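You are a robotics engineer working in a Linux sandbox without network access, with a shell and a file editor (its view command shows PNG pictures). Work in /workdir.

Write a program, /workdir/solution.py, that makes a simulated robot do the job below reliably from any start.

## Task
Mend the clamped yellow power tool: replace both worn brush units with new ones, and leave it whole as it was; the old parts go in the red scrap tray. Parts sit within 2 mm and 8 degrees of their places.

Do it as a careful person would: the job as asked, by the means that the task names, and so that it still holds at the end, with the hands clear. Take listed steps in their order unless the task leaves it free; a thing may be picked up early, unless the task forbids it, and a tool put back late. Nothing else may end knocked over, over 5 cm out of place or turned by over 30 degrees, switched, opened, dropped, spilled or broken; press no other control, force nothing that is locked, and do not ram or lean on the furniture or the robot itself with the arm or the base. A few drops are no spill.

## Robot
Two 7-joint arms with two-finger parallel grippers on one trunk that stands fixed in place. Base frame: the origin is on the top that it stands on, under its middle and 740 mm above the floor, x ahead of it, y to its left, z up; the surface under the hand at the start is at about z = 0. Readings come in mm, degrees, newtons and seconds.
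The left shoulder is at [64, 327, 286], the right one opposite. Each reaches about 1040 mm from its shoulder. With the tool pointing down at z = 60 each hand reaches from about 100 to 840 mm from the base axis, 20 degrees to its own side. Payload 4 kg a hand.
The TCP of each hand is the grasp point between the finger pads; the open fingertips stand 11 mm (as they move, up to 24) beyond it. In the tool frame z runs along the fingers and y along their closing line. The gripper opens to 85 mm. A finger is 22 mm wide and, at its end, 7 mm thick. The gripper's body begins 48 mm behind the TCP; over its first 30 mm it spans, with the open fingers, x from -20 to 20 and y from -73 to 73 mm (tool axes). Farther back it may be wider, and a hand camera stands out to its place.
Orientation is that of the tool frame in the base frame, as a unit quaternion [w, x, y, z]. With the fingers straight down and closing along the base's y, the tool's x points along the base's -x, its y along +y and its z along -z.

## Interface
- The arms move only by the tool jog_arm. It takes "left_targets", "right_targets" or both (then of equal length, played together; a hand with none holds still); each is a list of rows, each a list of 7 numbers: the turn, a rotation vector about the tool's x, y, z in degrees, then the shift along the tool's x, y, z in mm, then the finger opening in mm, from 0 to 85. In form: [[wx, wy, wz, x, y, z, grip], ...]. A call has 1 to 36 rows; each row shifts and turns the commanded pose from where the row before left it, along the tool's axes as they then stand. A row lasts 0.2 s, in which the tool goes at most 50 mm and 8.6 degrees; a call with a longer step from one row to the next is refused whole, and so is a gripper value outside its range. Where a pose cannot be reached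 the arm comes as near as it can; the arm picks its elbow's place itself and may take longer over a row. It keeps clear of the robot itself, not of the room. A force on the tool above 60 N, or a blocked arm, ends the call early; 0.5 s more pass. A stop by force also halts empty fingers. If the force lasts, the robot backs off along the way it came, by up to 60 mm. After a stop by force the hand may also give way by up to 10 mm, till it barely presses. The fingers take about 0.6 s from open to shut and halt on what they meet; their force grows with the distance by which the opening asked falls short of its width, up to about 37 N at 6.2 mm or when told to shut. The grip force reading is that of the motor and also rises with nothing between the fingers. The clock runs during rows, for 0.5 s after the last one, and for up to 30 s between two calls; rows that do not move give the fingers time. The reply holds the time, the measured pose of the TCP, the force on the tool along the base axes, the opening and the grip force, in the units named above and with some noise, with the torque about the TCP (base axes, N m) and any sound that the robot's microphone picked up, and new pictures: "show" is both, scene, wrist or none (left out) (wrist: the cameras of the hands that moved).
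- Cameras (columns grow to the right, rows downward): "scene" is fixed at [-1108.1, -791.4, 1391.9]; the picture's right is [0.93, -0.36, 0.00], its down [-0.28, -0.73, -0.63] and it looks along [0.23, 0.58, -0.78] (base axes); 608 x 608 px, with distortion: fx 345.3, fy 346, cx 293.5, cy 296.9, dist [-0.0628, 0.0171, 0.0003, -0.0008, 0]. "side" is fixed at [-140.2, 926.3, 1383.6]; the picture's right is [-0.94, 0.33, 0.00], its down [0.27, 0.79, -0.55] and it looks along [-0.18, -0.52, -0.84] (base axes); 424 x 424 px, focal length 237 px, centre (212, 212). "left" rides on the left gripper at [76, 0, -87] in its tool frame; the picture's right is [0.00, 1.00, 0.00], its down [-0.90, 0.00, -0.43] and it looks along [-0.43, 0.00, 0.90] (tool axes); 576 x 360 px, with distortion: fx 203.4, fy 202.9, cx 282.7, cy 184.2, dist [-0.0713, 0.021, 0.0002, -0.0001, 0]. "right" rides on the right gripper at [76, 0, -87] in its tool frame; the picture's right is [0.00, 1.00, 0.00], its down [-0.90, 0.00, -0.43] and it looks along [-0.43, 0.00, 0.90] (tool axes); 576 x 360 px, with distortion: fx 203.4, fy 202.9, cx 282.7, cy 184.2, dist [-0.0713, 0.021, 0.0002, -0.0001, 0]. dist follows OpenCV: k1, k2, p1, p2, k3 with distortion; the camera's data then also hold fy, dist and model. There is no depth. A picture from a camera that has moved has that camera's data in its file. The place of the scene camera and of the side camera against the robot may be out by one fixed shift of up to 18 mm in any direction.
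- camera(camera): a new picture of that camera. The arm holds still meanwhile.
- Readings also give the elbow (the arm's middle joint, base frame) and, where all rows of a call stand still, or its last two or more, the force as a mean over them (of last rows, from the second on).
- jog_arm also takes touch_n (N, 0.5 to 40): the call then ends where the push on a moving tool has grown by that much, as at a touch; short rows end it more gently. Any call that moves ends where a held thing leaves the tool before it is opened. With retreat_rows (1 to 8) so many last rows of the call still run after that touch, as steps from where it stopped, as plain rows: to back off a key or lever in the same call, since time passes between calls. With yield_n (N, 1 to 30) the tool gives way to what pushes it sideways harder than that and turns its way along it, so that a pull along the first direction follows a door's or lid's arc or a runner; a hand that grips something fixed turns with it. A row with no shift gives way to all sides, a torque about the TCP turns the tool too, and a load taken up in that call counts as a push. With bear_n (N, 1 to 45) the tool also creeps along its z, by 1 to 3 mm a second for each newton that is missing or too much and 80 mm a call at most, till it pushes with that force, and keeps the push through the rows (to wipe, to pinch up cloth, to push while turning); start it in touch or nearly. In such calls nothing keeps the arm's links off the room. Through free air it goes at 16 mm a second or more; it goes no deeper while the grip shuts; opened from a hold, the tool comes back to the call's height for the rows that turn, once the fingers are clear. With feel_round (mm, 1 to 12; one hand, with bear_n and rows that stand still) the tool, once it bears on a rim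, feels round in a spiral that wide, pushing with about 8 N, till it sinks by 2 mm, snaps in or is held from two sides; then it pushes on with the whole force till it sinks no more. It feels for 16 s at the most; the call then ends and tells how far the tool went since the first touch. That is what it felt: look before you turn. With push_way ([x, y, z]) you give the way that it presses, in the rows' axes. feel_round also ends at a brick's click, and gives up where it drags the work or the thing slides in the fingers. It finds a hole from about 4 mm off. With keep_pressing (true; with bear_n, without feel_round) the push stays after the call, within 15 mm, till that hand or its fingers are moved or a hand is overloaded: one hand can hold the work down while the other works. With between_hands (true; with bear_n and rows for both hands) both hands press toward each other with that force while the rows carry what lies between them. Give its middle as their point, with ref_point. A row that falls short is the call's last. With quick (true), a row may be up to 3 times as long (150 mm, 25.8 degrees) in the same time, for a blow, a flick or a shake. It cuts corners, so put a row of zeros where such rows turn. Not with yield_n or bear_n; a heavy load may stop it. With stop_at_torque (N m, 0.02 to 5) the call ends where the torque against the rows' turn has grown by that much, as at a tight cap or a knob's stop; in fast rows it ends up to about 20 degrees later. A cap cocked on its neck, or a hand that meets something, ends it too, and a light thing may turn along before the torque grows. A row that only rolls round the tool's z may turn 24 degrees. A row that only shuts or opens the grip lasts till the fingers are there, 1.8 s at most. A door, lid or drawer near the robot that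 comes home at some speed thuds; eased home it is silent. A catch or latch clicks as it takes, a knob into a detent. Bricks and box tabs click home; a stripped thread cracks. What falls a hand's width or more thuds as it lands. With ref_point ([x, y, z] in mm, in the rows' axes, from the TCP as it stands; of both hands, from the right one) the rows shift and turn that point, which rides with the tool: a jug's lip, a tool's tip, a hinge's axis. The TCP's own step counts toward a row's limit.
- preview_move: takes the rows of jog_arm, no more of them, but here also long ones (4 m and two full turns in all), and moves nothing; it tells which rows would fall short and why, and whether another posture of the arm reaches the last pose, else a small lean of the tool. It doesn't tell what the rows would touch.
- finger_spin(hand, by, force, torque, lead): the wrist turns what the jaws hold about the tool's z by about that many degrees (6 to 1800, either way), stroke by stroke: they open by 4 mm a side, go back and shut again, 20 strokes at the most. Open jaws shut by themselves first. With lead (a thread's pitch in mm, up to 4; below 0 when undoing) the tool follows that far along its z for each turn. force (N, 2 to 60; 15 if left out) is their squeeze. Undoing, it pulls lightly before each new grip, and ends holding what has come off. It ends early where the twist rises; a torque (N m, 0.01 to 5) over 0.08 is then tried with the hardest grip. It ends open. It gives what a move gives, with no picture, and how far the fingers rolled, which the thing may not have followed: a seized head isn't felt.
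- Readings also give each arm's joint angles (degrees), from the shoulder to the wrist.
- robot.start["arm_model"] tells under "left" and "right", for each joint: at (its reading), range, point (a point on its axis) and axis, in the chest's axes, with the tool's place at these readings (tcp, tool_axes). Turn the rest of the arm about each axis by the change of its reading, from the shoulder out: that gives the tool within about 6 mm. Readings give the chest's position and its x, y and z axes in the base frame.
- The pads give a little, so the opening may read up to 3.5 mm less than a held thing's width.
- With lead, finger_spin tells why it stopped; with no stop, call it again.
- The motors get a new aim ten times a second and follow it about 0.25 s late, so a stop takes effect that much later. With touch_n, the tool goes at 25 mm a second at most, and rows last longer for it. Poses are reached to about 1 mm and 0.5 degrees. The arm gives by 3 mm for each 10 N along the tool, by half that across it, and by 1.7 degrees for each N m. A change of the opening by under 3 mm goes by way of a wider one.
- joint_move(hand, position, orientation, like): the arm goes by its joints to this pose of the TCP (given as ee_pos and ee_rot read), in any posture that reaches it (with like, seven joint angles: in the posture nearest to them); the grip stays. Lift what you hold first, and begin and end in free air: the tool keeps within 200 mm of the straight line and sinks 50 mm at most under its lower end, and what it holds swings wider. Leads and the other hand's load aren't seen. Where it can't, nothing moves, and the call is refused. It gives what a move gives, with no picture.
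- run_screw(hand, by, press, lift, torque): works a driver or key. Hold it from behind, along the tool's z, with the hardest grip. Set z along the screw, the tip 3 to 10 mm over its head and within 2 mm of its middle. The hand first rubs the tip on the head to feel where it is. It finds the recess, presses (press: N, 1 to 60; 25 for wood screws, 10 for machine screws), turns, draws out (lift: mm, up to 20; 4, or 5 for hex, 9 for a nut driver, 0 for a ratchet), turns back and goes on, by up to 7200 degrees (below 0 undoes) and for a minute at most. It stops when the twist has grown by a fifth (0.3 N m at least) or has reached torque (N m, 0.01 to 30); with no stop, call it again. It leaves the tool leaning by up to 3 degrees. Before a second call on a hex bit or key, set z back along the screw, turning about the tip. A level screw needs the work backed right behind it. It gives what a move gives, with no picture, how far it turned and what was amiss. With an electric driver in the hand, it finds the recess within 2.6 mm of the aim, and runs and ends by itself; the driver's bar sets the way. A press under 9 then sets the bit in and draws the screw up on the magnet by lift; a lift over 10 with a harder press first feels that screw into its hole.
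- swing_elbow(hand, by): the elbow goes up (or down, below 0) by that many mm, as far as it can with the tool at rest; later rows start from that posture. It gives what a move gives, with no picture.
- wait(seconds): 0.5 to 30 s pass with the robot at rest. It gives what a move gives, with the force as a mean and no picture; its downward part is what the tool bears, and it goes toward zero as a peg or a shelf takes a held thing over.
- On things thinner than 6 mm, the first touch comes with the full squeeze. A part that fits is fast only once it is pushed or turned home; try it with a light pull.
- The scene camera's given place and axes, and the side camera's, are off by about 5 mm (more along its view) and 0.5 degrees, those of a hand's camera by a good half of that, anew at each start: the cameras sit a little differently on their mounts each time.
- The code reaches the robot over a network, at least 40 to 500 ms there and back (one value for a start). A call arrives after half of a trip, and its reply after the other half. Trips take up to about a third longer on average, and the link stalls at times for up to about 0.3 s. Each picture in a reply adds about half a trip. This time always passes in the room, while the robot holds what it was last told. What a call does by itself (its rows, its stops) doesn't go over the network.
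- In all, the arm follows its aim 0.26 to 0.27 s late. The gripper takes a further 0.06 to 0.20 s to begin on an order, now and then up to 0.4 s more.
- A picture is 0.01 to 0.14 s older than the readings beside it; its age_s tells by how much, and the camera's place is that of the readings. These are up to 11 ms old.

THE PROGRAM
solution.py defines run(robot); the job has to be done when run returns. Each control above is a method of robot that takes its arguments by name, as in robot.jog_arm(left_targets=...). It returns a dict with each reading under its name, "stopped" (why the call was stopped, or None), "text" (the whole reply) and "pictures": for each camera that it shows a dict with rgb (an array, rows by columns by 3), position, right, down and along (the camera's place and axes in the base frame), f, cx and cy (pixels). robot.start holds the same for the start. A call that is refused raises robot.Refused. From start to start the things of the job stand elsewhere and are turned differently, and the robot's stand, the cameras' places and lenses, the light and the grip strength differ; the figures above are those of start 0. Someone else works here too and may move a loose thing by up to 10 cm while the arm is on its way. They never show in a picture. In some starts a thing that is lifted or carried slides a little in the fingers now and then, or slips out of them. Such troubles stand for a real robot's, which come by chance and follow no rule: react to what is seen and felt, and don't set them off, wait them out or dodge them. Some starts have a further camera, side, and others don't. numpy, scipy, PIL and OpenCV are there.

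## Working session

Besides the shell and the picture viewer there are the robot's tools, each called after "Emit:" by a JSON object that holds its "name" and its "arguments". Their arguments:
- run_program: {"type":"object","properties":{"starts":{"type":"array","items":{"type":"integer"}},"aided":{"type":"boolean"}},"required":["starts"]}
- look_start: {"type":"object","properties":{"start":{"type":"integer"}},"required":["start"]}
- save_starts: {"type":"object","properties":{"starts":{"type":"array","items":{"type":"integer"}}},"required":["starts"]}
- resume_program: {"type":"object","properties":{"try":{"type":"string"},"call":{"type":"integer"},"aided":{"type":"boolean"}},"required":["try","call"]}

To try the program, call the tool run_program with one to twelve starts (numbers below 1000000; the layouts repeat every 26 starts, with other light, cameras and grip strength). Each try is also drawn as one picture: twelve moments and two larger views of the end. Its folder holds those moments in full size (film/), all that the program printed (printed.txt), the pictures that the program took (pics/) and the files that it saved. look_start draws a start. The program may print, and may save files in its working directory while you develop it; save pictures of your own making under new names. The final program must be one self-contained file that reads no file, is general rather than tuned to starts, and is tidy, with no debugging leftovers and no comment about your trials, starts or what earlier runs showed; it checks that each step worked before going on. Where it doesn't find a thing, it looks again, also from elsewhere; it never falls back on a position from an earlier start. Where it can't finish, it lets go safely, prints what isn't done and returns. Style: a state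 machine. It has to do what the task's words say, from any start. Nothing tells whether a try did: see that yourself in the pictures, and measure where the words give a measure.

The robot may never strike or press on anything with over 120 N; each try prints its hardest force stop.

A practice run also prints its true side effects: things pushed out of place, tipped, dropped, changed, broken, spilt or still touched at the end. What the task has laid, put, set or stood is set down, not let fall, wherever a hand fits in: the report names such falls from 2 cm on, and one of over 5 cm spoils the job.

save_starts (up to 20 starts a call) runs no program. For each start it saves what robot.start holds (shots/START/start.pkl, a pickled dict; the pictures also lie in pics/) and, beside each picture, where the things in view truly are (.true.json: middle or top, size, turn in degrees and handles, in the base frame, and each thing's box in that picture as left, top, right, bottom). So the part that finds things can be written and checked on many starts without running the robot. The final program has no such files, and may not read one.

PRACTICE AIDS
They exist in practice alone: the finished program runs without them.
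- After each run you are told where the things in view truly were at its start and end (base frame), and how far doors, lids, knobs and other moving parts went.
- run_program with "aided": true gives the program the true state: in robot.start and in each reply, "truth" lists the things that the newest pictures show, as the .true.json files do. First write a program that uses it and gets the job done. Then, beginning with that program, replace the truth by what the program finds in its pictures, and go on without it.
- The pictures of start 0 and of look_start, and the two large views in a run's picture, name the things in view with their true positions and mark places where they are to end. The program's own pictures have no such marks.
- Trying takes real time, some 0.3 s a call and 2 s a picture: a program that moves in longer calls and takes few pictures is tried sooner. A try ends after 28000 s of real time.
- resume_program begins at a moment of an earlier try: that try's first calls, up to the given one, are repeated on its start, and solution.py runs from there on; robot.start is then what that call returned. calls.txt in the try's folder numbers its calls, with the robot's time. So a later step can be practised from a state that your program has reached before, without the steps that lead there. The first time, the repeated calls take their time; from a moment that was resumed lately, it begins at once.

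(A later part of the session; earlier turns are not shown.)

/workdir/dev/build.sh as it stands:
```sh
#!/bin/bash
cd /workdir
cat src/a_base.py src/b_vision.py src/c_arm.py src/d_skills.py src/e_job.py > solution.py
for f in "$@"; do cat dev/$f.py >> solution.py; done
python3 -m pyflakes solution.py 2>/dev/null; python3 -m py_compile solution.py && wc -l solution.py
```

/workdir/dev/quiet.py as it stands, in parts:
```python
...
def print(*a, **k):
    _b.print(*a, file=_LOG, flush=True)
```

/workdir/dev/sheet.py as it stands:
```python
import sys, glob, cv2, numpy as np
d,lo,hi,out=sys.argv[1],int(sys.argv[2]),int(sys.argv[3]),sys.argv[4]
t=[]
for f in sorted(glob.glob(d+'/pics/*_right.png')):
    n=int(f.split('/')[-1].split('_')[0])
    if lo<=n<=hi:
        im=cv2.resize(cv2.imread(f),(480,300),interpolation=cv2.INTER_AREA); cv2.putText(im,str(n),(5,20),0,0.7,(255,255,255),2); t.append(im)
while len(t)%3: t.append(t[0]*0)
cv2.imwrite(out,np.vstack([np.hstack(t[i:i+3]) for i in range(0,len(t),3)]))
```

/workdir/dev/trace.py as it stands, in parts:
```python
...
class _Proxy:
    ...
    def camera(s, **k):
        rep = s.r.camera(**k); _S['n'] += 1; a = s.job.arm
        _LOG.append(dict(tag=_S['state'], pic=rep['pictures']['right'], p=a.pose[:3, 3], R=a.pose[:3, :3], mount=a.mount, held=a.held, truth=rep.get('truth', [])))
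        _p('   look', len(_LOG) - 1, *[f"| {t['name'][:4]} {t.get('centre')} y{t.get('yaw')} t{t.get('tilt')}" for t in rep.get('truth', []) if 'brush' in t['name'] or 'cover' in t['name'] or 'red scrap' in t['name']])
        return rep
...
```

View /workdir/tmp/end034.png

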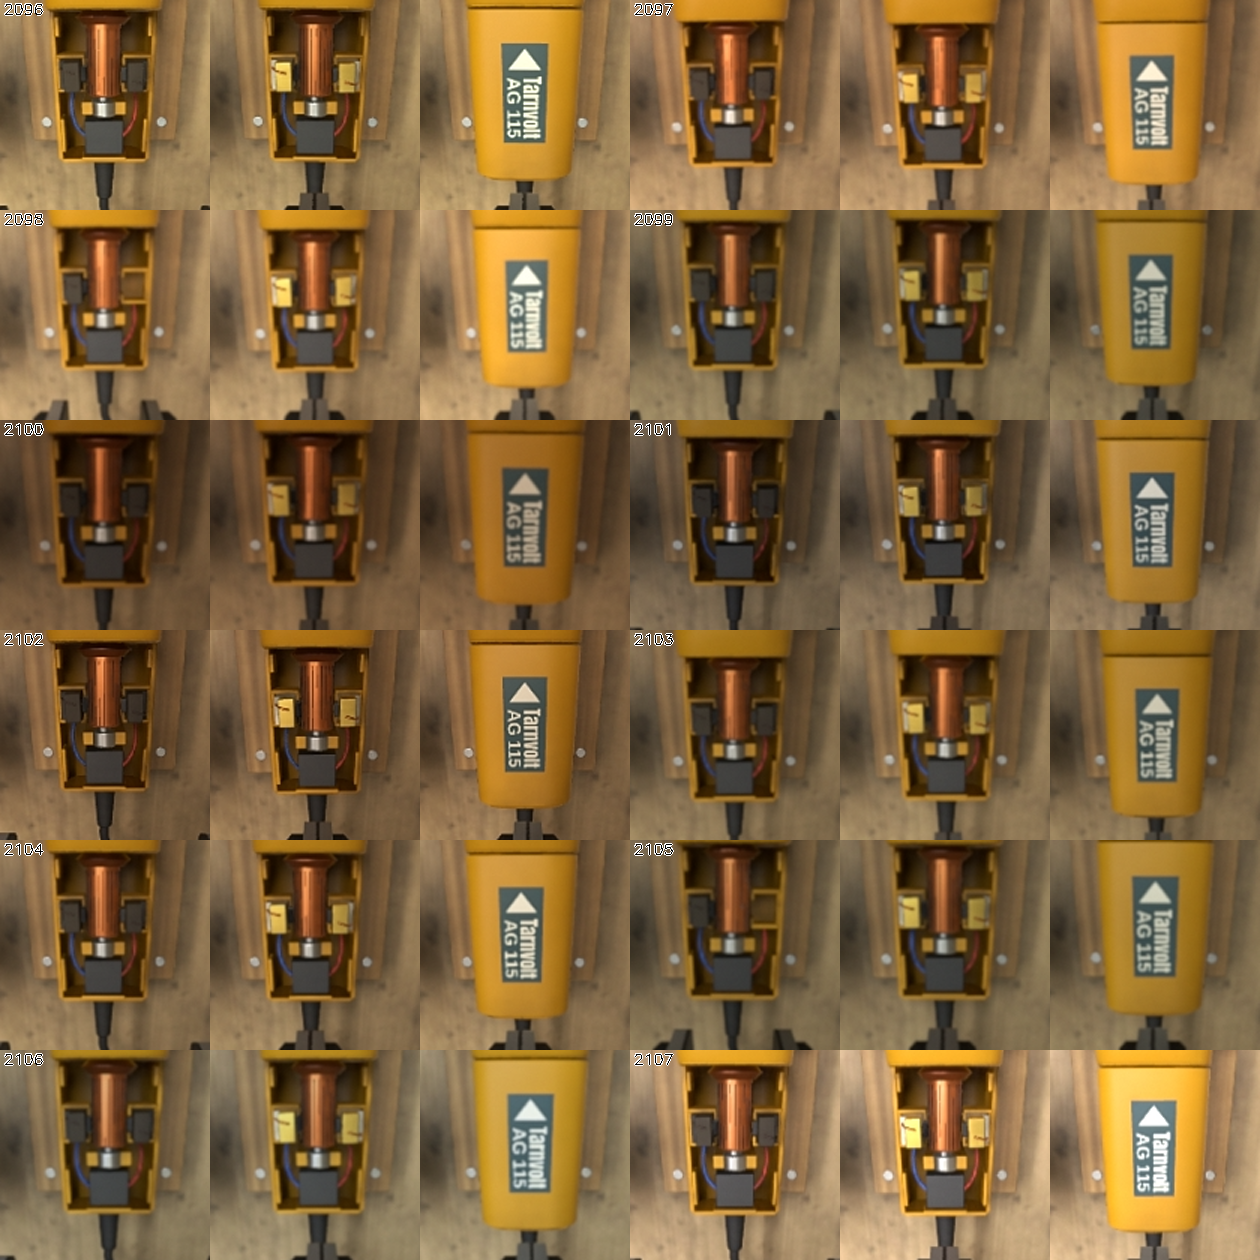

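View /workdir/tmp/s2102.png

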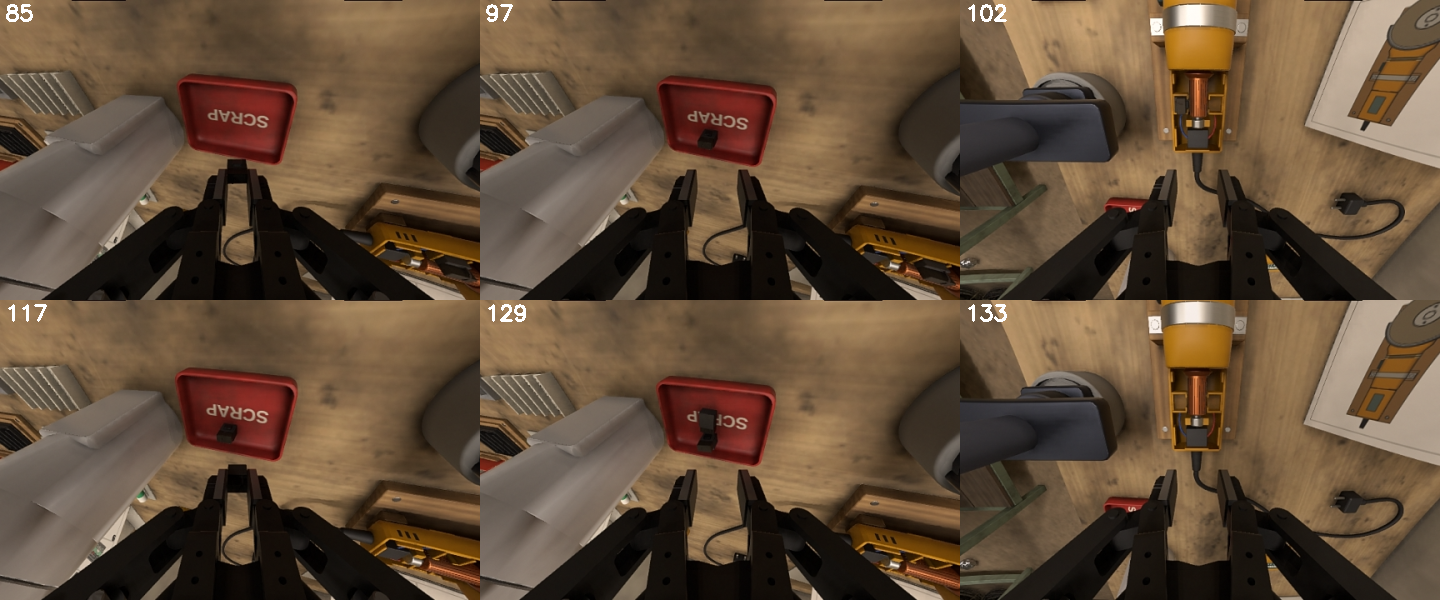

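View /workdir/tmp/s2099.png

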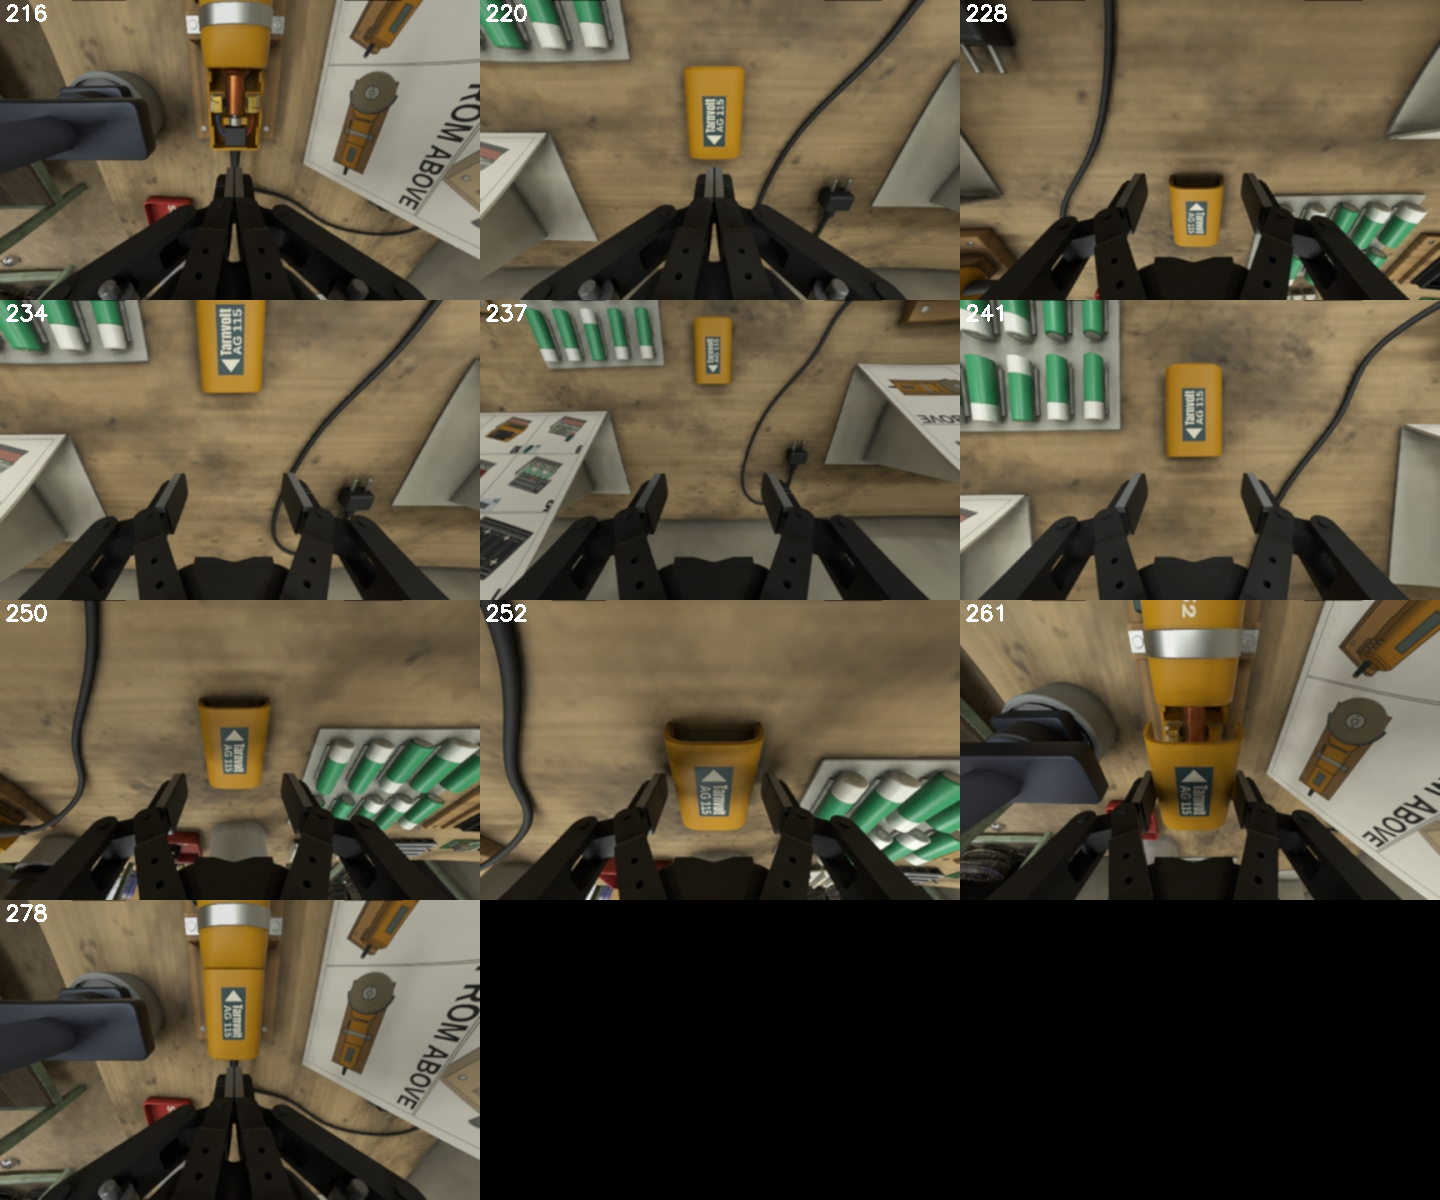

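Emit:
{"name": "run_program", "arguments": {"starts": [31417,52846,77003,90211,123457,208339,344712,415926,530021,661984,702548,888123], "aided": false}}

```text
start 31417: the program ran to its end; ended at 415 s after 222 calls; force stops 0; side effects: none; picture: runs/035_start31417/film.png
truly, at the start (base frame, mm): tail cover middle [151.0, 5.0, 68.0], turned -90.0 degrees; scrap tray top [31.0, -210.0, 4.0], turned -93.0 degrees; grinder leaflet middle [452.0, 107.0, 133.0], turned -97.0 degrees; loose mains plug middle [427.0, -160.0, 12.0], turned -90.0 degrees; black mains lead middle [377.0, -194.0, 8.0]
truly, at the end (base frame, mm): tail cover middle [151.0, 5.0, 68.0], turned -90.0 degrees; worn brush unit middle [54.0, -218.0, 17.0], turned -92.0 degrees; worn brush unit middle [23.0, -220.0, 17.0], turned 79.0 degrees; scrap tray top [31.0, -210.0, 4.0], turned -93.0 degrees; grinder leaflet middle [452.0, 107.0, 133.0], turned -97.0 degrees; black mains lead middle [377.0, -194.0, 8.0]; loose mains plug middle [427.0, -160.0, 12.0], turned -90.0 degrees; spares tray middle [9.0, 158.0, 4.0], turned -105.0 degrees; red scrap tray middle [31.0, -210.0, 11.0], turned -93.0 degrees
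Done: both brush units are new, the worn ones are in the scrap tray and the cover is shut.

start 52846: the program ran to its end; ended at 439 s after 249 calls; force stops 0; side effects: none; picture: runs/035_start52846/film.png
truly, at the start (base frame, mm): tail cover middle [151.0, 5.0, 68.0], turned -90.0 degrees; scrap tray top [31.0, -210.0, 4.0], turned -93.0 degrees; grinder leaflet middle [468.0, 214.0, 133.0], turned -95.0 degrees; loose mains plug middle [428.0, -160.0, 12.0], turned -90.0 degrees; black mains lead middle [377.0, -194.0, 8.0]
truly, at the end (base frame, mm): tail cover middle [151.0, 5.0, 68.0], turned -90.0 degrees; worn brush unit middle [50.0, -213.0, 17.0], turned -92.0 degrees; worn brush unit middle [23.0, -218.0, 17.0], turned 91.0 degrees; scrap tray top [31.0, -210.0, 4.0], turned -93.0 degrees; grinder leaflet middle [468.0, 214.0, 133.0], turned -95.0 degrees; black mains lead middle [377.0, -194.0, 8.0]; loose mains plug middle [428.0, -160.0, 12.0], turned -90.0 degrees; spares tray middle [12.0, 197.0, 4.0], turned -115.0 degrees; red scrap tray middle [31.0, -210.0, 11.0], turned -93.0 degrees
pull_unit: the worn brush unit has left the fingers
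Done: both brush units are new, the worn ones are in the scrap tray and the cover is shut.

start 77003: the program ran to its end; ended at 179 s after 96 calls; force stops 0; side effects: none; picture: runs/035_start77003/film.png
truly, at the start (base frame, mm): tail cover middle [151.0, 5.0, 68.0], turned -90.0 degrees; scrap tray top [31.0, -210.0, 4.0], turned -93.0 degrees; grinder leaflet middle [368.0, 242.0, 133.0], turned -90.0 degrees; loose mains plug middle [427.0, -160.0, 12.0], turned -90.0 degrees; black mains lead middle [377.0, -194.0, 8.0]
truly, at the end (base frame, mm): new brush unit middle [22.0, 156.0, 17.0], turned -97.0 degrees; new brush unit middle [28.0, 200.0, 17.0], turned -89.0 degrees; tail cover middle [317.0, -13.0, 12.0], turned 161.0 degrees; worn brush unit middle [168.0, 17.0, 59.0], turned -90.0 degrees; worn brush unit middle [134.0, 17.0, 59.0], turned 90.0 degrees; scrap tray top [31.0, -210.0, 4.0], turned -93.0 degrees; grinder leaflet middle [368.0, 242.0, 133.0], turned -90.0 degrees; black mains lead middle [377.0, -194.0, 8.0]; loose mains plug middle [427.0, -160.0, 12.0], turned -90.0 degrees; spares tray middle [26.0, 178.0, 4.0], turned -93.0 degrees; red scrap tray middle [31.0, -210.0, 11.0], turned -93.0 degrees
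set_aside: the tail cover did not meet the ground where it should
set_aside: the tail cover did not meet the ground where it should
set_aside: the tail cover did not meet the ground where it should
set_aside: the tail cover did not meet the ground where it should
set_aside: the tail cover did not meet the ground where it should
set_aside: the place is out of reach
set_aside: the place is out of reach
set_aside: the place is out of reach
set_aside: the place is out of reach
set_aside: the place is out of reach
set_aside: the place is out of reach
set_aside: the place is out of reach
set_aside: the place is out of reach
Not done: 2 worn unit(s) not in the scrap tray; 2 new unit(s) not seated; the cover is not shut

start 90211: the program ran to its end; ended at 515 s after 252 calls; force stops 0; side effects: none; picture: runs/035_start90211/film.png
truly, at the start (base frame, mm): tail cover middle [151.0, 5.0, 68.0], turned -90.0 degrees; scrap tray top [31.0, -210.0, 4.0], turned -93.0 degrees; grinder leaflet middle [368.0, 242.0, 133.0], turned -90.0 degrees; loose mains plug middle [427.0, -160.0, 12.0], turned -90.0 degrees; black mains lead middle [377.0, -194.0, 8.0]; stator middle [208.0, 645.0, 33.0], turned -90.0 degrees
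truly, at the end (base frame, mm): tail cover middle [151.0, 5.0, 68.0], turned -90.0 degrees; worn brush unit middle [53.0, -216.0, 17.0], turned -92.0 degrees; worn brush unit middle [22.0, -215.0, 17.0], turned 82.0 degrees; scrap tray top [31.0, -210.0, 4.0], turned -93.0 degrees; grinder leaflet middle [368.0, 242.0, 133.0], turned -90.0 degrees; black mains lead middle [377.0, -194.0, 8.0]; loose mains plug middle [427.0, -160.0, 12.0], turned -90.0 degrees; spares tray middle [26.0, 178.0, 4.0], turned -93.0 degrees; stator middle [208.0, 645.0, 33.0], turned -90.0 degrees; red scrap tray middle [31.0, -210.0, 11.0], turned -93.0 degrees
close_cover: the cover did not go down on its rim
Done: both brush units are new, the worn ones are in the scrap tray and the cover is shut.

start 123457: the program ran to its end; ended at 424 s after 227 calls; force stops 0; side effects: none; picture: runs/035_start123457/film.png
truly, at the start (base frame, mm): tail cover middle [151.0, 5.0, 68.0], turned -90.0 degrees; scrap tray top [31.0, -210.0, 4.0], turned -93.0 degrees; grinder leaflet middle [452.0, 107.0, 133.0], turned -97.0 degrees; loose mains plug middle [427.0, -160.0, 12.0], turned -90.0 degrees; black mains lead middle [377.0, -194.0, 8.0]
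truly, at the end (base frame, mm): tail cover middle [151.0, 5.0, 68.0], turned -90.0 degrees; worn brush unit middle [50.0, -217.0, 17.0], turned -93.0 degrees; worn brush unit middle [19.0, -219.0, 17.0], turned 85.0 degrees; scrap tray top [31.0, -210.0, 4.0], turned -93.0 degrees; grinder leaflet middle [452.0, 107.0, 133.0], turned -97.0 degrees; black mains lead middle [377.0, -194.0, 8.0]; loose mains plug middle [427.0, -160.0, 12.0], turned -90.0 degrees; spares tray middle [9.0, 158.0, 4.0], turned -105.0 degrees; red scrap tray middle [31.0, -210.0, 11.0], turned -93.0 degrees
fetch_unit: the new brush unit is not where it was seen
Done: both brush units are new, the worn ones are in the scrap tray and the cover is shut.

start 208339: the program ran to its end; ended at 393 s after 240 calls; force stops 0; side effects: none; picture: runs/035_start208339/film.png
truly, at the start (base frame, mm): tail cover middle [151.0, 5.0, 68.0], turned -90.0 degrees; scrap tray top [31.0, -210.0, 4.0], turned -93.0 degrees; grinder leaflet middle [439.0, 181.0, 133.0], turned -102.0 degrees; loose mains plug middle [427.0, -160.0, 12.0], turned -90.0 degrees; black mains lead middle [377.0, -194.0, 8.0]; stator middle [208.0, 645.0, 33.0], turned -90.0 degrees; fan cowl middle [96.0, 525.0, 21.0], turned -90.0 degrees
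truly, at the end (base frame, mm): tail cover middle [151.0, 5.0, 68.0], turned -90.0 degrees; worn brush unit middle [52.0, -214.0, 17.0], turned -92.0 degrees; worn brush unit middle [19.0, -214.0, 17.0], turned 89.0 degrees; scrap tray top [31.0, -210.0, 4.0], turned -93.0 degrees; grinder leaflet middle [439.0, 181.0, 133.0], turned -102.0 degrees; black mains lead middle [377.0, -194.0, 8.0]; loose mains plug middle [427.0, -160.0, 12.0], turned -90.0 degrees; spares tray middle [22.0, 187.0, 4.0], turned -74.0 degrees; stator middle [208.0, 645.0, 33.0], turned -90.0 degrees; red scrap tray middle [31.0, -210.0, 11.0], turned -93.0 degrees; fan cowl middle [96.0, 525.0, 21.0], turned -90.0 degrees
Done: both brush units are new, the worn ones are in the scrap tray and the cover is shut.

start 344712: the program ran to its end; ended at 415 s after 243 calls; force stops 0; side effects: none; picture: runs/035_start344712/film.png
truly, at the start (base frame, mm): tail cover middle [151.0, 5.0, 68.0], turned -90.0 degrees; scrap tray top [31.0, -210.0, 4.0], turned -93.0 degrees; grinder leaflet middle [425.0, 165.0, 133.0], turned -102.0 degrees; loose mains plug middle [427.0, -160.0, 12.0], turned -90.0 degrees; black mains lead middle [377.0, -194.0, 8.0]
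truly, at the end (base frame, mm): tail cover middle [151.0, 5.0, 68.0], turned -90.0 degrees; worn brush unit middle [53.0, -217.0, 17.0], turned -92.0 degrees; worn brush unit middle [22.0, -218.0, 17.0], turned 88.0 degrees; scrap tray top [31.0, -210.0, 4.0], turned -93.0 degrees; grinder leaflet middle [425.0, 165.0, 133.0], turned -102.0 degrees; spares tray middle [10.0, 127.0, 4.0], turned -75.0 degrees; black mains lead middle [377.0, -194.0, 8.0]; loose mains plug middle [427.0, -160.0, 12.0], turned -90.0 degrees; red scrap tray middle [31.0, -210.0, 11.0], turned -93.0 degrees
fetch_cover: the tail cover is not where it was seen
Done: both brush units are new, the worn ones are in the scrap tray and the cover is shut.

start 415926: the program ran to its end; ended at 364 s after 222 calls; force stops 0; side effects: none; picture: runs/035_start415926/film.png
truly, at the start (base frame, mm): tail cover middle [151.0, 5.0, 68.0], turned -90.0 degrees; scrap tray top [31.0, -210.0, 4.0], turned -93.0 degrees; grinder leaflet middle [425.0, 165.0, 133.0], turned -102.0 degrees; loose mains plug middle [427.0, -160.0, 12.0], turned -90.0 degrees; black mains lead middle [377.0, -194.0, 8.0]
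truly, at the end (base frame, mm): tail cover middle [151.0, 5.0, 68.0], turned -90.0 degrees; worn brush unit middle [51.0, -213.0, 17.0], turned -93.0 degrees; worn brush unit middle [16.0, -212.0, 17.0], turned 89.0 degrees; scrap tray top [31.0, -210.0, 4.0], turned -93.0 degrees; grinder leaflet middle [425.0, 165.0, 133.0], turned -102.0 degrees; spares tray middle [10.0, 127.0, 4.0], turned -75.0 degrees; black mains lead middle [377.0, -194.0, 8.0]; loose mains plug middle [427.0, -160.0, 12.0], turned -90.0 degrees; red scrap tray middle [31.0, -210.0, 11.0], turned -93.0 degrees
Done: both brush units are new, the worn ones are in the scrap tray and the cover is shut.

start 530021: the program ran to its end; ended at 414 s after 226 calls; force stops 0; side effects: none; picture: runs/035_start530021/film.png
truly, at the start (base frame, mm): tail cover middle [151.0, 5.0, 68.0], turned -90.0 degrees; scrap tray top [31.0, -210.0, 4.0], turned -93.0 degrees; grinder leaflet middle [353.0, 226.0, 133.0], turned -84.0 degrees; loose mains plug middle [427.0, -160.0, 12.0], turned -90.0 degrees; black mains lead middle [377.0, -194.0, 8.0]
truly, at the end (base frame, mm): tail cover middle [151.0, 5.0, 68.0], turned -90.0 degrees; worn brush unit middle [54.0, -213.0, 17.0], turned -93.0 degrees; worn brush unit middle [21.0, -215.0, 17.0], turned 89.0 degrees; scrap tray top [31.0, -210.0, 4.0], turned -93.0 degrees; grinder leaflet middle [353.0, 226.0, 133.0], turned -84.0 degrees; black mains lead middle [377.0, -194.0, 8.0]; spares tray middle [25.0, 173.0, 4.0], turned -80.0 degrees; loose mains plug middle [427.0, -160.0, 12.0], turned -90.0 degrees; red scrap tray middle [31.0, -210.0, 11.0], turned -93.0 degrees
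Done: both brush units are new, the worn ones are in the scrap tray and the cover is shut.

start 661984: the program ran to its end; ended at 375 s after 220 calls; force stops 0; side effects: none; picture: runs/035_start661984/film.png
truly, at the start (base frame, mm): tail cover middle [151.0, 5.0, 68.0], turned -90.0 degrees; scrap tray top [31.0, -210.0, 4.0], turned -93.0 degrees; loose mains plug middle [427.0, -160.0, 12.0], turned -90.0 degrees; black mains lead middle [377.0, -194.0, 8.0]; grinder leaflet middle [400.0, 255.0, 133.0], turned -94.0 degrees
truly, at the end (base frame, mm): tail cover middle [151.0, 5.0, 68.0], turned -90.0 degrees; worn brush unit middle [50.0, -213.0, 17.0], turned -92.0 degrees; worn brush unit middle [19.0, -215.0, 17.0], turned 88.0 degrees; scrap tray top [31.0, -210.0, 4.0], turned -93.0 degrees; grinder leaflet middle [400.0, 255.0, 133.0], turned -94.0 degrees; black mains lead middle [377.0, -194.0, 8.0]; loose mains plug middle [427.0, -160.0, 12.0], turned -90.0 degrees; spares tray middle [8.0, 163.0, 4.0], turned -115.0 degrees; red scrap tray middle [31.0, -210.0, 11.0], turned -93.0 degrees
Done: both brush units are new, the worn ones are in the scrap tray and the cover is shut.

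start 702548: the program ran to its end; ended at 408 s after 241 calls; force stops 0; side effects: none; picture: runs/035_start702548/film.png
truly, at the start (base frame, mm): tail cover middle [151.0, 5.0, 68.0], turned -90.0 degrees; scrap tray top [31.0, -210.0, 4.0], turned -93.0 degrees; grinder leaflet middle [343.0, 188.0, 133.0], turned -87.0 degrees; loose mains plug middle [427.0, -160.0, 12.0], turned -90.0 degrees; black mains lead middle [377.0, -194.0, 8.0]; stator middle [208.0, 645.0, 33.0], turned -90.0 degrees; motor leaflet middle [435.0, 830.0, 133.0], turned -90.0 degrees; fan cowl middle [96.0, 525.0, 21.0], turned -90.0 degrees
truly, at the end (base frame, mm): tail cover middle [151.0, 5.0, 68.0], turned -90.0 degrees; worn brush unit middle [53.0, -214.0, 17.0], turned -92.0 degrees; worn brush unit middle [21.0, -217.0, 17.0], turned 75.0 degrees; scrap tray top [31.0, -210.0, 4.0], turned -93.0 degrees; grinder leaflet middle [343.0, 188.0, 133.0], turned -87.0 degrees; stator middle [208.0, 645.0, 33.0], turned -90.0 degrees; black mains lead middle [377.0, -194.0, 8.0]; loose mains plug middle [427.0, -160.0, 12.0], turned -90.0 degrees; motor leaflet middle [435.0, 830.0, 133.0], turned -90.0 degrees; fan cowl middle [96.0, 525.0, 21.0], turned -90.0 degrees; spares tray middle [3.0, 206.0, 4.0], turned -80.0 degrees; red scrap tray middle [31.0, -210.0, 11.0], turned -93.0 degrees
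fetch_unit: the new brush unit is not where it was seen
Done: both brush units are new, the worn ones are in the scrap tray and the cover is shut.

start 888123: the program ran to its end; ended at 412 s after 224 calls; force stops 0; side effects: none; picture: runs/035_start888123/film.png
truly, at the start (base frame, mm): tail cover middle [151.0, 5.0, 68.0], turned -90.0 degrees; scrap tray top [31.0, -210.0, 4.0], turned -93.0 degrees; grinder leaflet middle [346.0, 200.0, 133.0], turned -77.0 degrees; loose mains plug middle [427.0, -160.0, 12.0], turned -90.0 degrees; black mains lead middle [377.0, -194.0, 8.0]; stator middle [208.0, 645.0, 33.0], turned -90.0 degrees
truly, at the end (base frame, mm): tail cover middle [151.0, 5.0, 68.0], turned -90.0 degrees; worn brush unit middle [52.0, -216.0, 17.0], turned -91.0 degrees; worn brush unit middle [23.0, -216.0, 17.0], turned 91.0 degrees; scrap tray top [31.0, -210.0, 4.0], turned -93.0 degrees; grinder leaflet middle [346.0, 200.0, 133.0], turned -77.0 degrees; spares tray middle [4.0, 127.0, 4.0], turned -77.0 degrees; black mains lead middle [377.0, -194.0, 8.0]; loose mains plug middle [427.0, -160.0, 12.0], turned -90.0 degrees; stator middle [208.0, 645.0, 33.0], turned -90.0 degrees; red scrap tray middle [31.0, -210.0, 11.0], turned -93.0 degrees
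Done: both brush units are new, the worn ones are in the scrap tray and the cover is shut.
```

```bash
cd /workdir; python3 dev/sheet.py runs/035_start77003 0 300 tmp/s77003.png; sed -n 30,100p runs/035_start77003/calls.txt | tr '\n' ';'; echo; cat dev/trace.py
```

```text
30 41.5 s jog_arm;31 41.5 s camera;32 41.7 s preview_move;33 43.7 s jog_arm;34 43.8 s camera;35 61.4 s preview_move;36 65.2 s jog_arm;37 70.4 s jog_arm;38 72.8 s jog_arm;39 74.4 s jog_arm;40 75.4 s jog_arm;41 75.5 s camera;42 77.4 s jog_arm;43 79.0 s jog_arm;44 79.1 s preview_move;45 80.5 s jog_arm;46 84.3 s jog_arm;47 88.7 s jog_arm;48 90.5 s jog_arm;49 90.6 s preview_move;50 92.6 s jog_arm;51 94.8 s jog_arm;52 98.4 s jog_arm;53 100.2 s jog_arm;54 100.3 s preview_move;55 102.3 s jog_arm;56 105.5 s jog_arm;57 109.1 s jog_arm;58 110.7 s jog_arm;59 110.8 s preview_move;60 112.8 s jog_arm;61 115.0 s jog_arm;62 118.6 s jog_arm;63 120.2 s jog_arm;64 120.3 s preview_move;65 122.3 s jog_arm;66 125.3 s jog_arm;67 128.9 s jog_arm;68 130.4 s jog_arm;69 130.5 s preview_move;70 133.1 s jog_arm;71 137.3 s jog_arm;72 138.1 s jog_arm;73 138.2 s preview_move;74 140.3 s jog_arm;75 140.4 s preview_move;76 144.2 s jog_arm;77 148.8 s jog_arm;78 148.9 s preview_move;79 150.5 s jog_arm;80 152.5 s jog_arm;81 152.6 s preview_move;82 154.2 s jog_arm;83 156.2 s jog_arm;84 156.3 s preview_move;85 160.2 s jog_arm;86 161.6 s jog_arm;87 161.7 s preview_move;88 163.1 s jog_arm;89 165.1 s jog_arm;90 169.7 s jog_arm;91 171.1 s jog_arm;92 172.9 s jog_arm;93 173.0 s preview_move;94 175.6 s jog_arm;95 177.4 s jog_arm;96 178.8 s jog_arm;


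# ================================================================ development trace (not part of the program)
import pickle as _pickle, time as _time, traceback as _tb
np.set_printoptions(suppress=True, linewidth=250, precision=2)
_F = open('log.txt', 'w'); _LOG = []; _S = dict(state='', truth=[], t=0, n=0)
def _p(*a): print(*a, file=_F, flush=True)
def _d(T): return f'{T[:3,3].round(1)} yaw {np.degrees(np.arctan2(T[1,0],T[0,0])):.1f} z{T[:3,2].round(2)}'
class _Proxy:
    def __init__(s, robot): s.r = robot; s.start = robot.start; s.Refused = robot.Refused; s.job = None; s.no = 0
    def preview_move(s, **k):
        rep = s.r.preview_move(**k); _S['n'] += 1
        if 'every row is in reach' not in rep['text']: s.no += 1; s.why = rep['text'][:160].replace('\n', ' ')
        return rep
    def jog_arm(s, **k):
        if s.no: _p('      previews refused', s.no, s.why); s.no = 0
        k = _meddle(s, k)
        rep = s.r.jog_arm(**k); _S['n'] += 1; _S['t'] = rep['time']
        T = pose(rep['right_ee_pos'], Rotation.from_quat(np.roll(rep['right_ee_rot'], -1)).as_matrix())
        heard = ' '.join(l for l in rep['text'].split('\n') if l.startswith('heard'))
        _p(f"   #{_S['n']} t{rep['time']:.0f} n{len(k['right_targets'])}", {a: b for a, b in k.items() if a != 'right_targets'} or '', _d(T), 'f', rep['right_force'], 'open', rep['right_opening'], rep['right_grasp_force'], (rep['stopped'] or '')[:40], heard)
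        return rep
    def camera(s, **k):
        rep = s.r.camera(**k); _S['n'] += 1; a = s.job.arm
        _LOG.append(dict(tag=_S['state'], pic=rep['pictures']['right'], p=a.pose[:3, 3], R=a.pose[:3, :3], mount=a.mount, held=a.held, truth=rep.get('truth', [])))
        _p('   look', len(_LOG) - 1, *[f"| {t['name'][:4]} {t.get('centre')} y{t.get('yaw')} t{t.get('tilt')}" for t in rep.get('truth', []) if 'brush' in t['name'] or 'cover' in t['name'] or 'red scrap' in t['name']])
        return rep
def _meddle(proxy, k): return k
def _spy(name, show):
    f = globals()[name]
    def g(*a, **k):
        r = f(*a, **k); line = show(r, *a)
        if line: _p('      ' + name, line)
        return r
    globals()[name] = g
_spy('fit', lambda r, views, shape, T, *a: f'{len(views)}v {_d(r[0])} q {r[1]:.2f} moved {(inv(T) @ r[0])[:3,3].round(1)}')
_spy('calibrate', lambda r, *a: f'{r[1]}')
_spy('content', lambda r, *a: r)
_spy('soot', lambda r, *a: f'{len(r)}')
_spy('match', lambda r, view, kind, spot, reach, *a: reach in (12, 14, 20, 60) and f'{kind.name} ' + ' | '.join(f'{l:.2f} {_d(T)}' for l, T in r[:4]) or '')
_spy('scan', lambda r, view, kind, *a: f'{kind.name} ' + ' | '.join(f'{l:.2f} {T[:2,3].round()}' for l, T in r[:6]))
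_spy('changes', lambda r, a, b, kind: f'{kind.name} ' + ' '.join(str(s[:2].round()) for s in r))
def run(robot):
    proxy = _Proxy(robot); job = proxy.job = Job(proxy); t0 = _time.time()
    nxt, prs = job.next_state, job.press
    def next_state():
        st = nxt(); _S['state'] = st.__name__ if st else 'end'
        _p(f"== {_S['state']} cover={job.cover} {job.pockets} scrapped={job.scrapped} real {_time.time() - t0:.0f}", ' '.join(k.name[:4] + str(np.round(v)[:, :2].astype(int).tolist()).replace(' ', '') for k, v in job.places.items() if v))
        return st
    def press(*a):
        r = prs(*a); _p(f'      proud {r:.2f}'); return r
    sug = job.suggested
    def suggested(*a):
        r = sug(*a); _p('      suggested', a[1].name, *[s[:2].round() for s in r]); return r
    job.next_state, job.press, job.suggested = next_state, press, suggested
    _setup(job)
    try: job.run()
    except Exception: _p(_tb.format_exc()); print(_tb.format_exc()[-600:])
    finally: _pickle.dump(_LOG, open('log.pkl', 'wb'))
def _setup(job): pass
```

View /workdir/tmp/s77003.png

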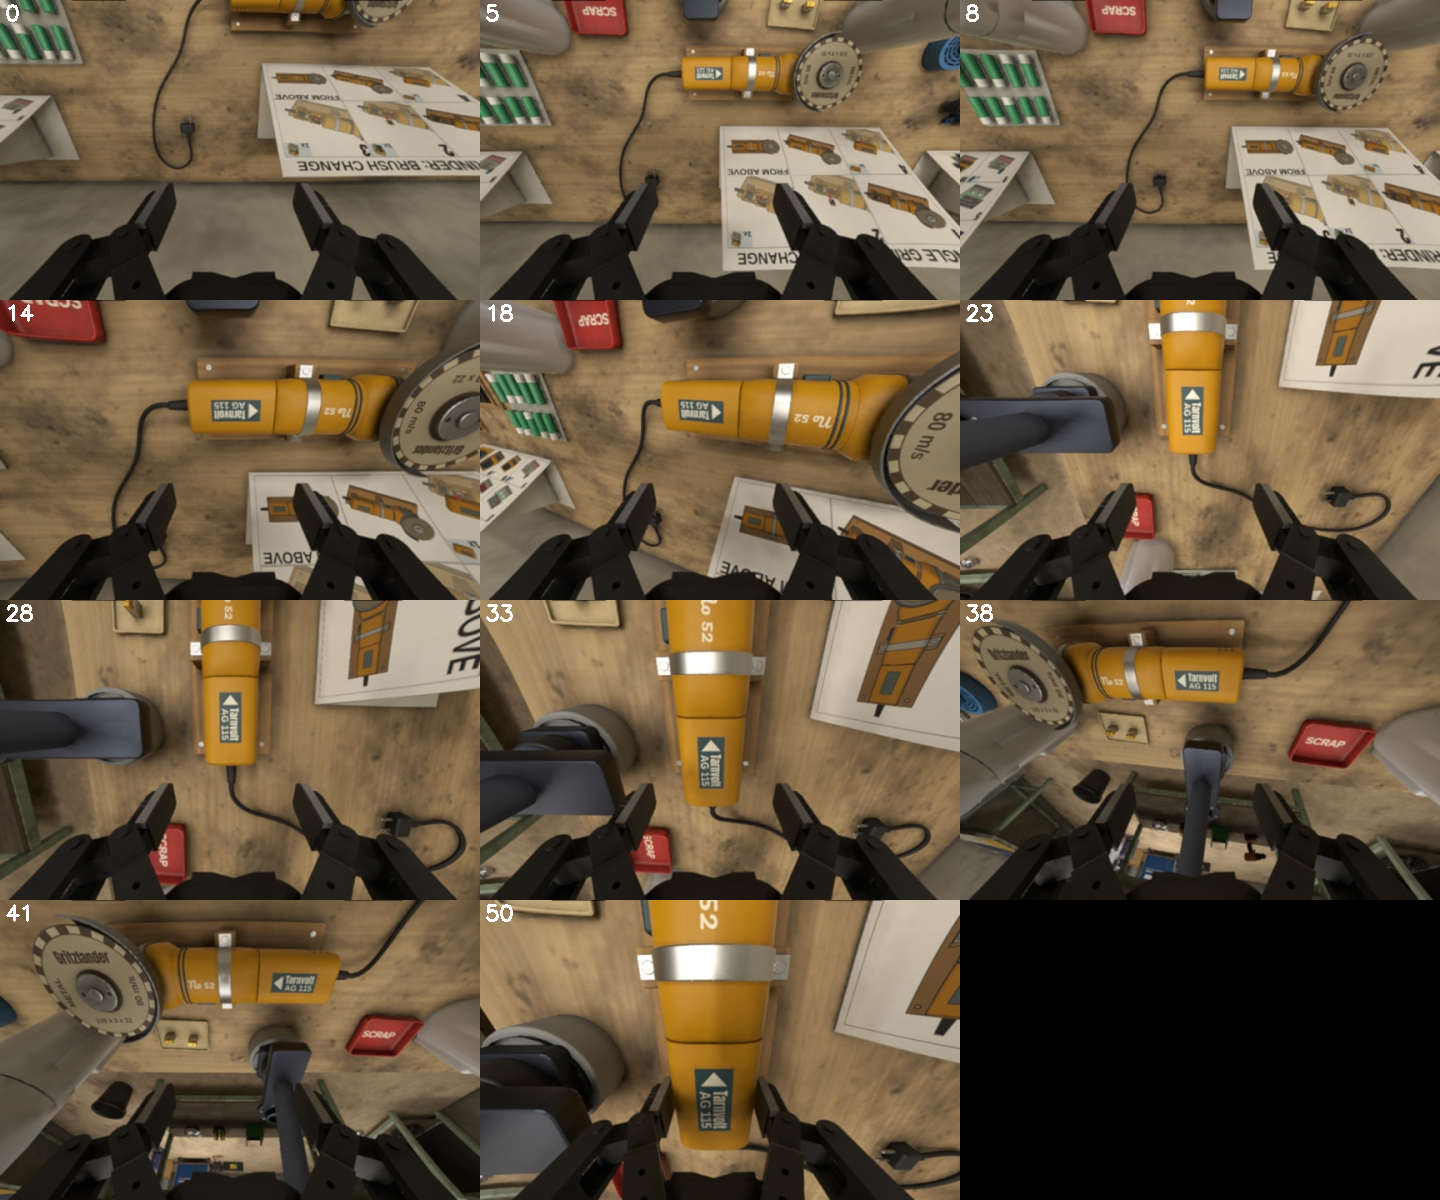

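View /workdir/runs/035_start77003/film.png

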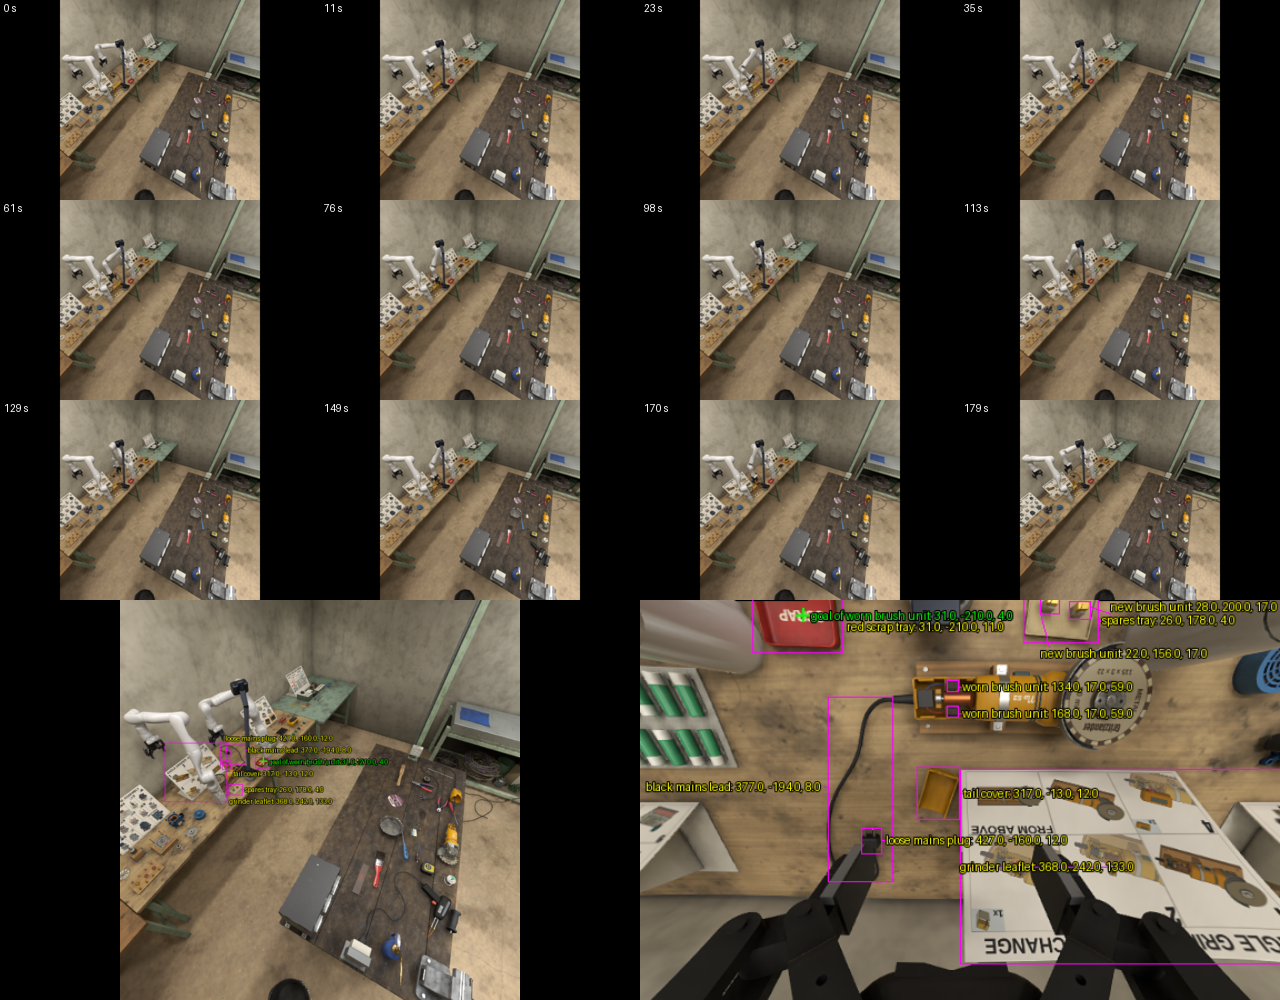

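```bash
cd /workdir; dev/build.sh trace
```

```text
1276 solution.py
```

Emit:
{"name": "run_program", "arguments": {"starts": [77003,90211,52846,1044], "aided": true}}

```text
start 77003: the program ran to its end; ended at 366 s after 220 calls; force stops 0; side effects: none; picture: runs/036_start77003/film.png
truly, at the start (base frame, mm): tail cover middle [151.0, 5.0, 68.0], turned -90.0 degrees; scrap tray top [31.0, -210.0, 4.0], turned -93.0 degrees; grinder leaflet middle [368.0, 242.0, 133.0], turned -90.0 degrees; loose mains plug middle [427.0, -160.0, 12.0], turned -90.0 degrees; black mains lead middle [377.0, -194.0, 8.0]
truly, at the end (base frame, mm): tail cover middle [151.0, 5.0, 68.0], turned -90.0 degrees; worn brush unit middle [52.0, -216.0, 17.0], turned -92.0 degrees; worn brush unit middle [19.0, -216.0, 17.0], turned 82.0 degrees; scrap tray top [31.0, -210.0, 4.0], turned -93.0 degrees; grinder leaflet middle [368.0, 242.0, 133.0], turned -90.0 degrees; black mains lead middle [377.0, -194.0, 8.0]; spares tray middle [26.0, 178.0, 4.0], turned -93.0 degrees; loose mains plug middle [427.0, -160.0, 12.0], turned -90.0 degrees; red scrap tray middle [31.0, -210.0, 11.0], turned -93.0 degrees
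Done: both brush units are new, the worn ones are in the scrap tray and the cover is shut.

start 90211: the program ran to its end; ended at 456 s after 228 calls; force stops 0; side effects: none; picture: runs/036_start90211/film.png
truly, at the start (base frame, mm): tail cover middle [151.0, 5.0, 68.0], turned -90.0 degrees; scrap tray top [31.0, -210.0, 4.0], turned -93.0 degrees; grinder leaflet middle [368.0, 242.0, 133.0], turned -90.0 degrees; loose mains plug middle [427.0, -160.0, 12.0], turned -90.0 degrees; black mains lead middle [377.0, -194.0, 8.0]; stator middle [208.0, 645.0, 33.0], turned -90.0 degrees
truly, at the end (base frame, mm): tail cover middle [151.0, 5.0, 68.0], turned -90.0 degrees; worn brush unit middle [54.0, -216.0, 17.0], turned -93.0 degrees; worn brush unit middle [22.0, -216.0, 17.0], turned 87.0 degrees; scrap tray top [31.0, -210.0, 4.0], turned -93.0 degrees; grinder leaflet middle [368.0, 242.0, 133.0], turned -90.0 degrees; black mains lead middle [377.0, -194.0, 8.0]; spares tray middle [26.0, 178.0, 4.0], turned -93.0 degrees; loose mains plug middle [427.0, -160.0, 12.0], turned -90.0 degrees; stator middle [208.0, 645.0, 33.0], turned -90.0 degrees; red scrap tray middle [31.0, -210.0, 11.0], turned -93.0 degrees
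fetch_unit: the new brush unit is not where it was seen
Done: both brush units are new, the worn ones are in the scrap tray and the cover is shut.

start 52846: the program ran to its end; ended at 374 s after 221 calls; force stops 0; side effects: none; picture: runs/036_start52846/film.png
truly, at the start (base frame, mm): tail cover middle [151.0, 5.0, 68.0], turned -90.0 degrees; scrap tray top [31.0, -210.0, 4.0], turned -93.0 degrees; grinder leaflet middle [468.0, 214.0, 133.0], turned -95.0 degrees; loose mains plug middle [428.0, -160.0, 12.0], turned -90.0 degrees; black mains lead middle [377.0, -194.0, 8.0]
truly, at the end (base frame, mm): tail cover middle [151.0, 5.0, 68.0], turned -90.0 degrees; worn brush unit middle [56.0, -218.0, 17.0], turned -80.0 degrees; worn brush unit middle [34.0, -219.0, 11.0], turned 82.0 degrees; scrap tray top [31.0, -210.0, 4.0], turned -93.0 degrees; grinder leaflet middle [468.0, 214.0, 133.0], turned -95.0 degrees; black mains lead middle [377.0, -194.0, 8.0]; loose mains plug middle [428.0, -160.0, 12.0], turned -90.0 degrees; spares tray middle [12.0, 197.0, 4.0], turned -115.0 degrees; red scrap tray middle [31.0, -210.0, 11.0], turned -93.0 degrees
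Done: both brush units are new, the worn ones are in the scrap tray and the cover is shut.

start 1044: the program ran to its end; ended at 373 s after 225 calls; force stops 0; side effects: none; picture: runs/036_start1044/film.png
truly, at the start (base frame, mm): tail cover middle [151.0, 5.0, 68.0], turned -90.0 degrees; scrap tray top [31.0, -210.0, 4.0], turned -93.0 degrees; grinder leaflet middle [425.0, 165.0, 133.0], turned -102.0 degrees; loose mains plug middle [427.0, -160.0, 12.0], turned -90.0 degrees; black mains lead middle [377.0, -194.0, 8.0]; stator middle [208.0, 645.0, 33.0], turned -90.0 degrees
truly, at the end (base frame, mm): tail cover middle [151.0, 5.0, 68.0], turned -90.0 degrees; worn brush unit middle [52.0, -216.0, 17.0], turned -93.0 degrees; worn brush unit middle [24.0, -218.0, 17.0], turned 92.0 degrees; scrap tray top [31.0, -210.0, 4.0], turned -93.0 degrees; grinder leaflet middle [425.0, 165.0, 133.0], turned -102.0 degrees; spares tray middle [10.0, 127.0, 4.0], turned -75.0 degrees; black mains lead middle [377.0, -194.0, 8.0]; loose mains plug middle [427.0, -160.0, 12.0], turned -90.0 degrees; red scrap tray middle [31.0, -210.0, 11.0], turned -93.0 degrees; stator middle [208.0, 645.0, 33.0], turned -90.0 degrees
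Done: both brush units are new, the worn ones are in the scrap tray and the cover is shut.
```

```bash
cd /workdir; cat > solution.py <<'EOF'
def run(robot):
    s = robot.start
    print({k: s[k] for k in ('time', 'right_ee_pos', 'right_ee_rot', 'right_opening', 'right_grasp_force', 'right_force', 'stopped') if k in s})
    r = robot.camera(camera='right')
    print([(t['name'], t.get('centre'), t.get('yaw'), t.get('tilt')) for t in r.get('truth', []) if 'cover' in t['name']])
    print(r['text'][:600])
EOF
```

```text
(no output)
```

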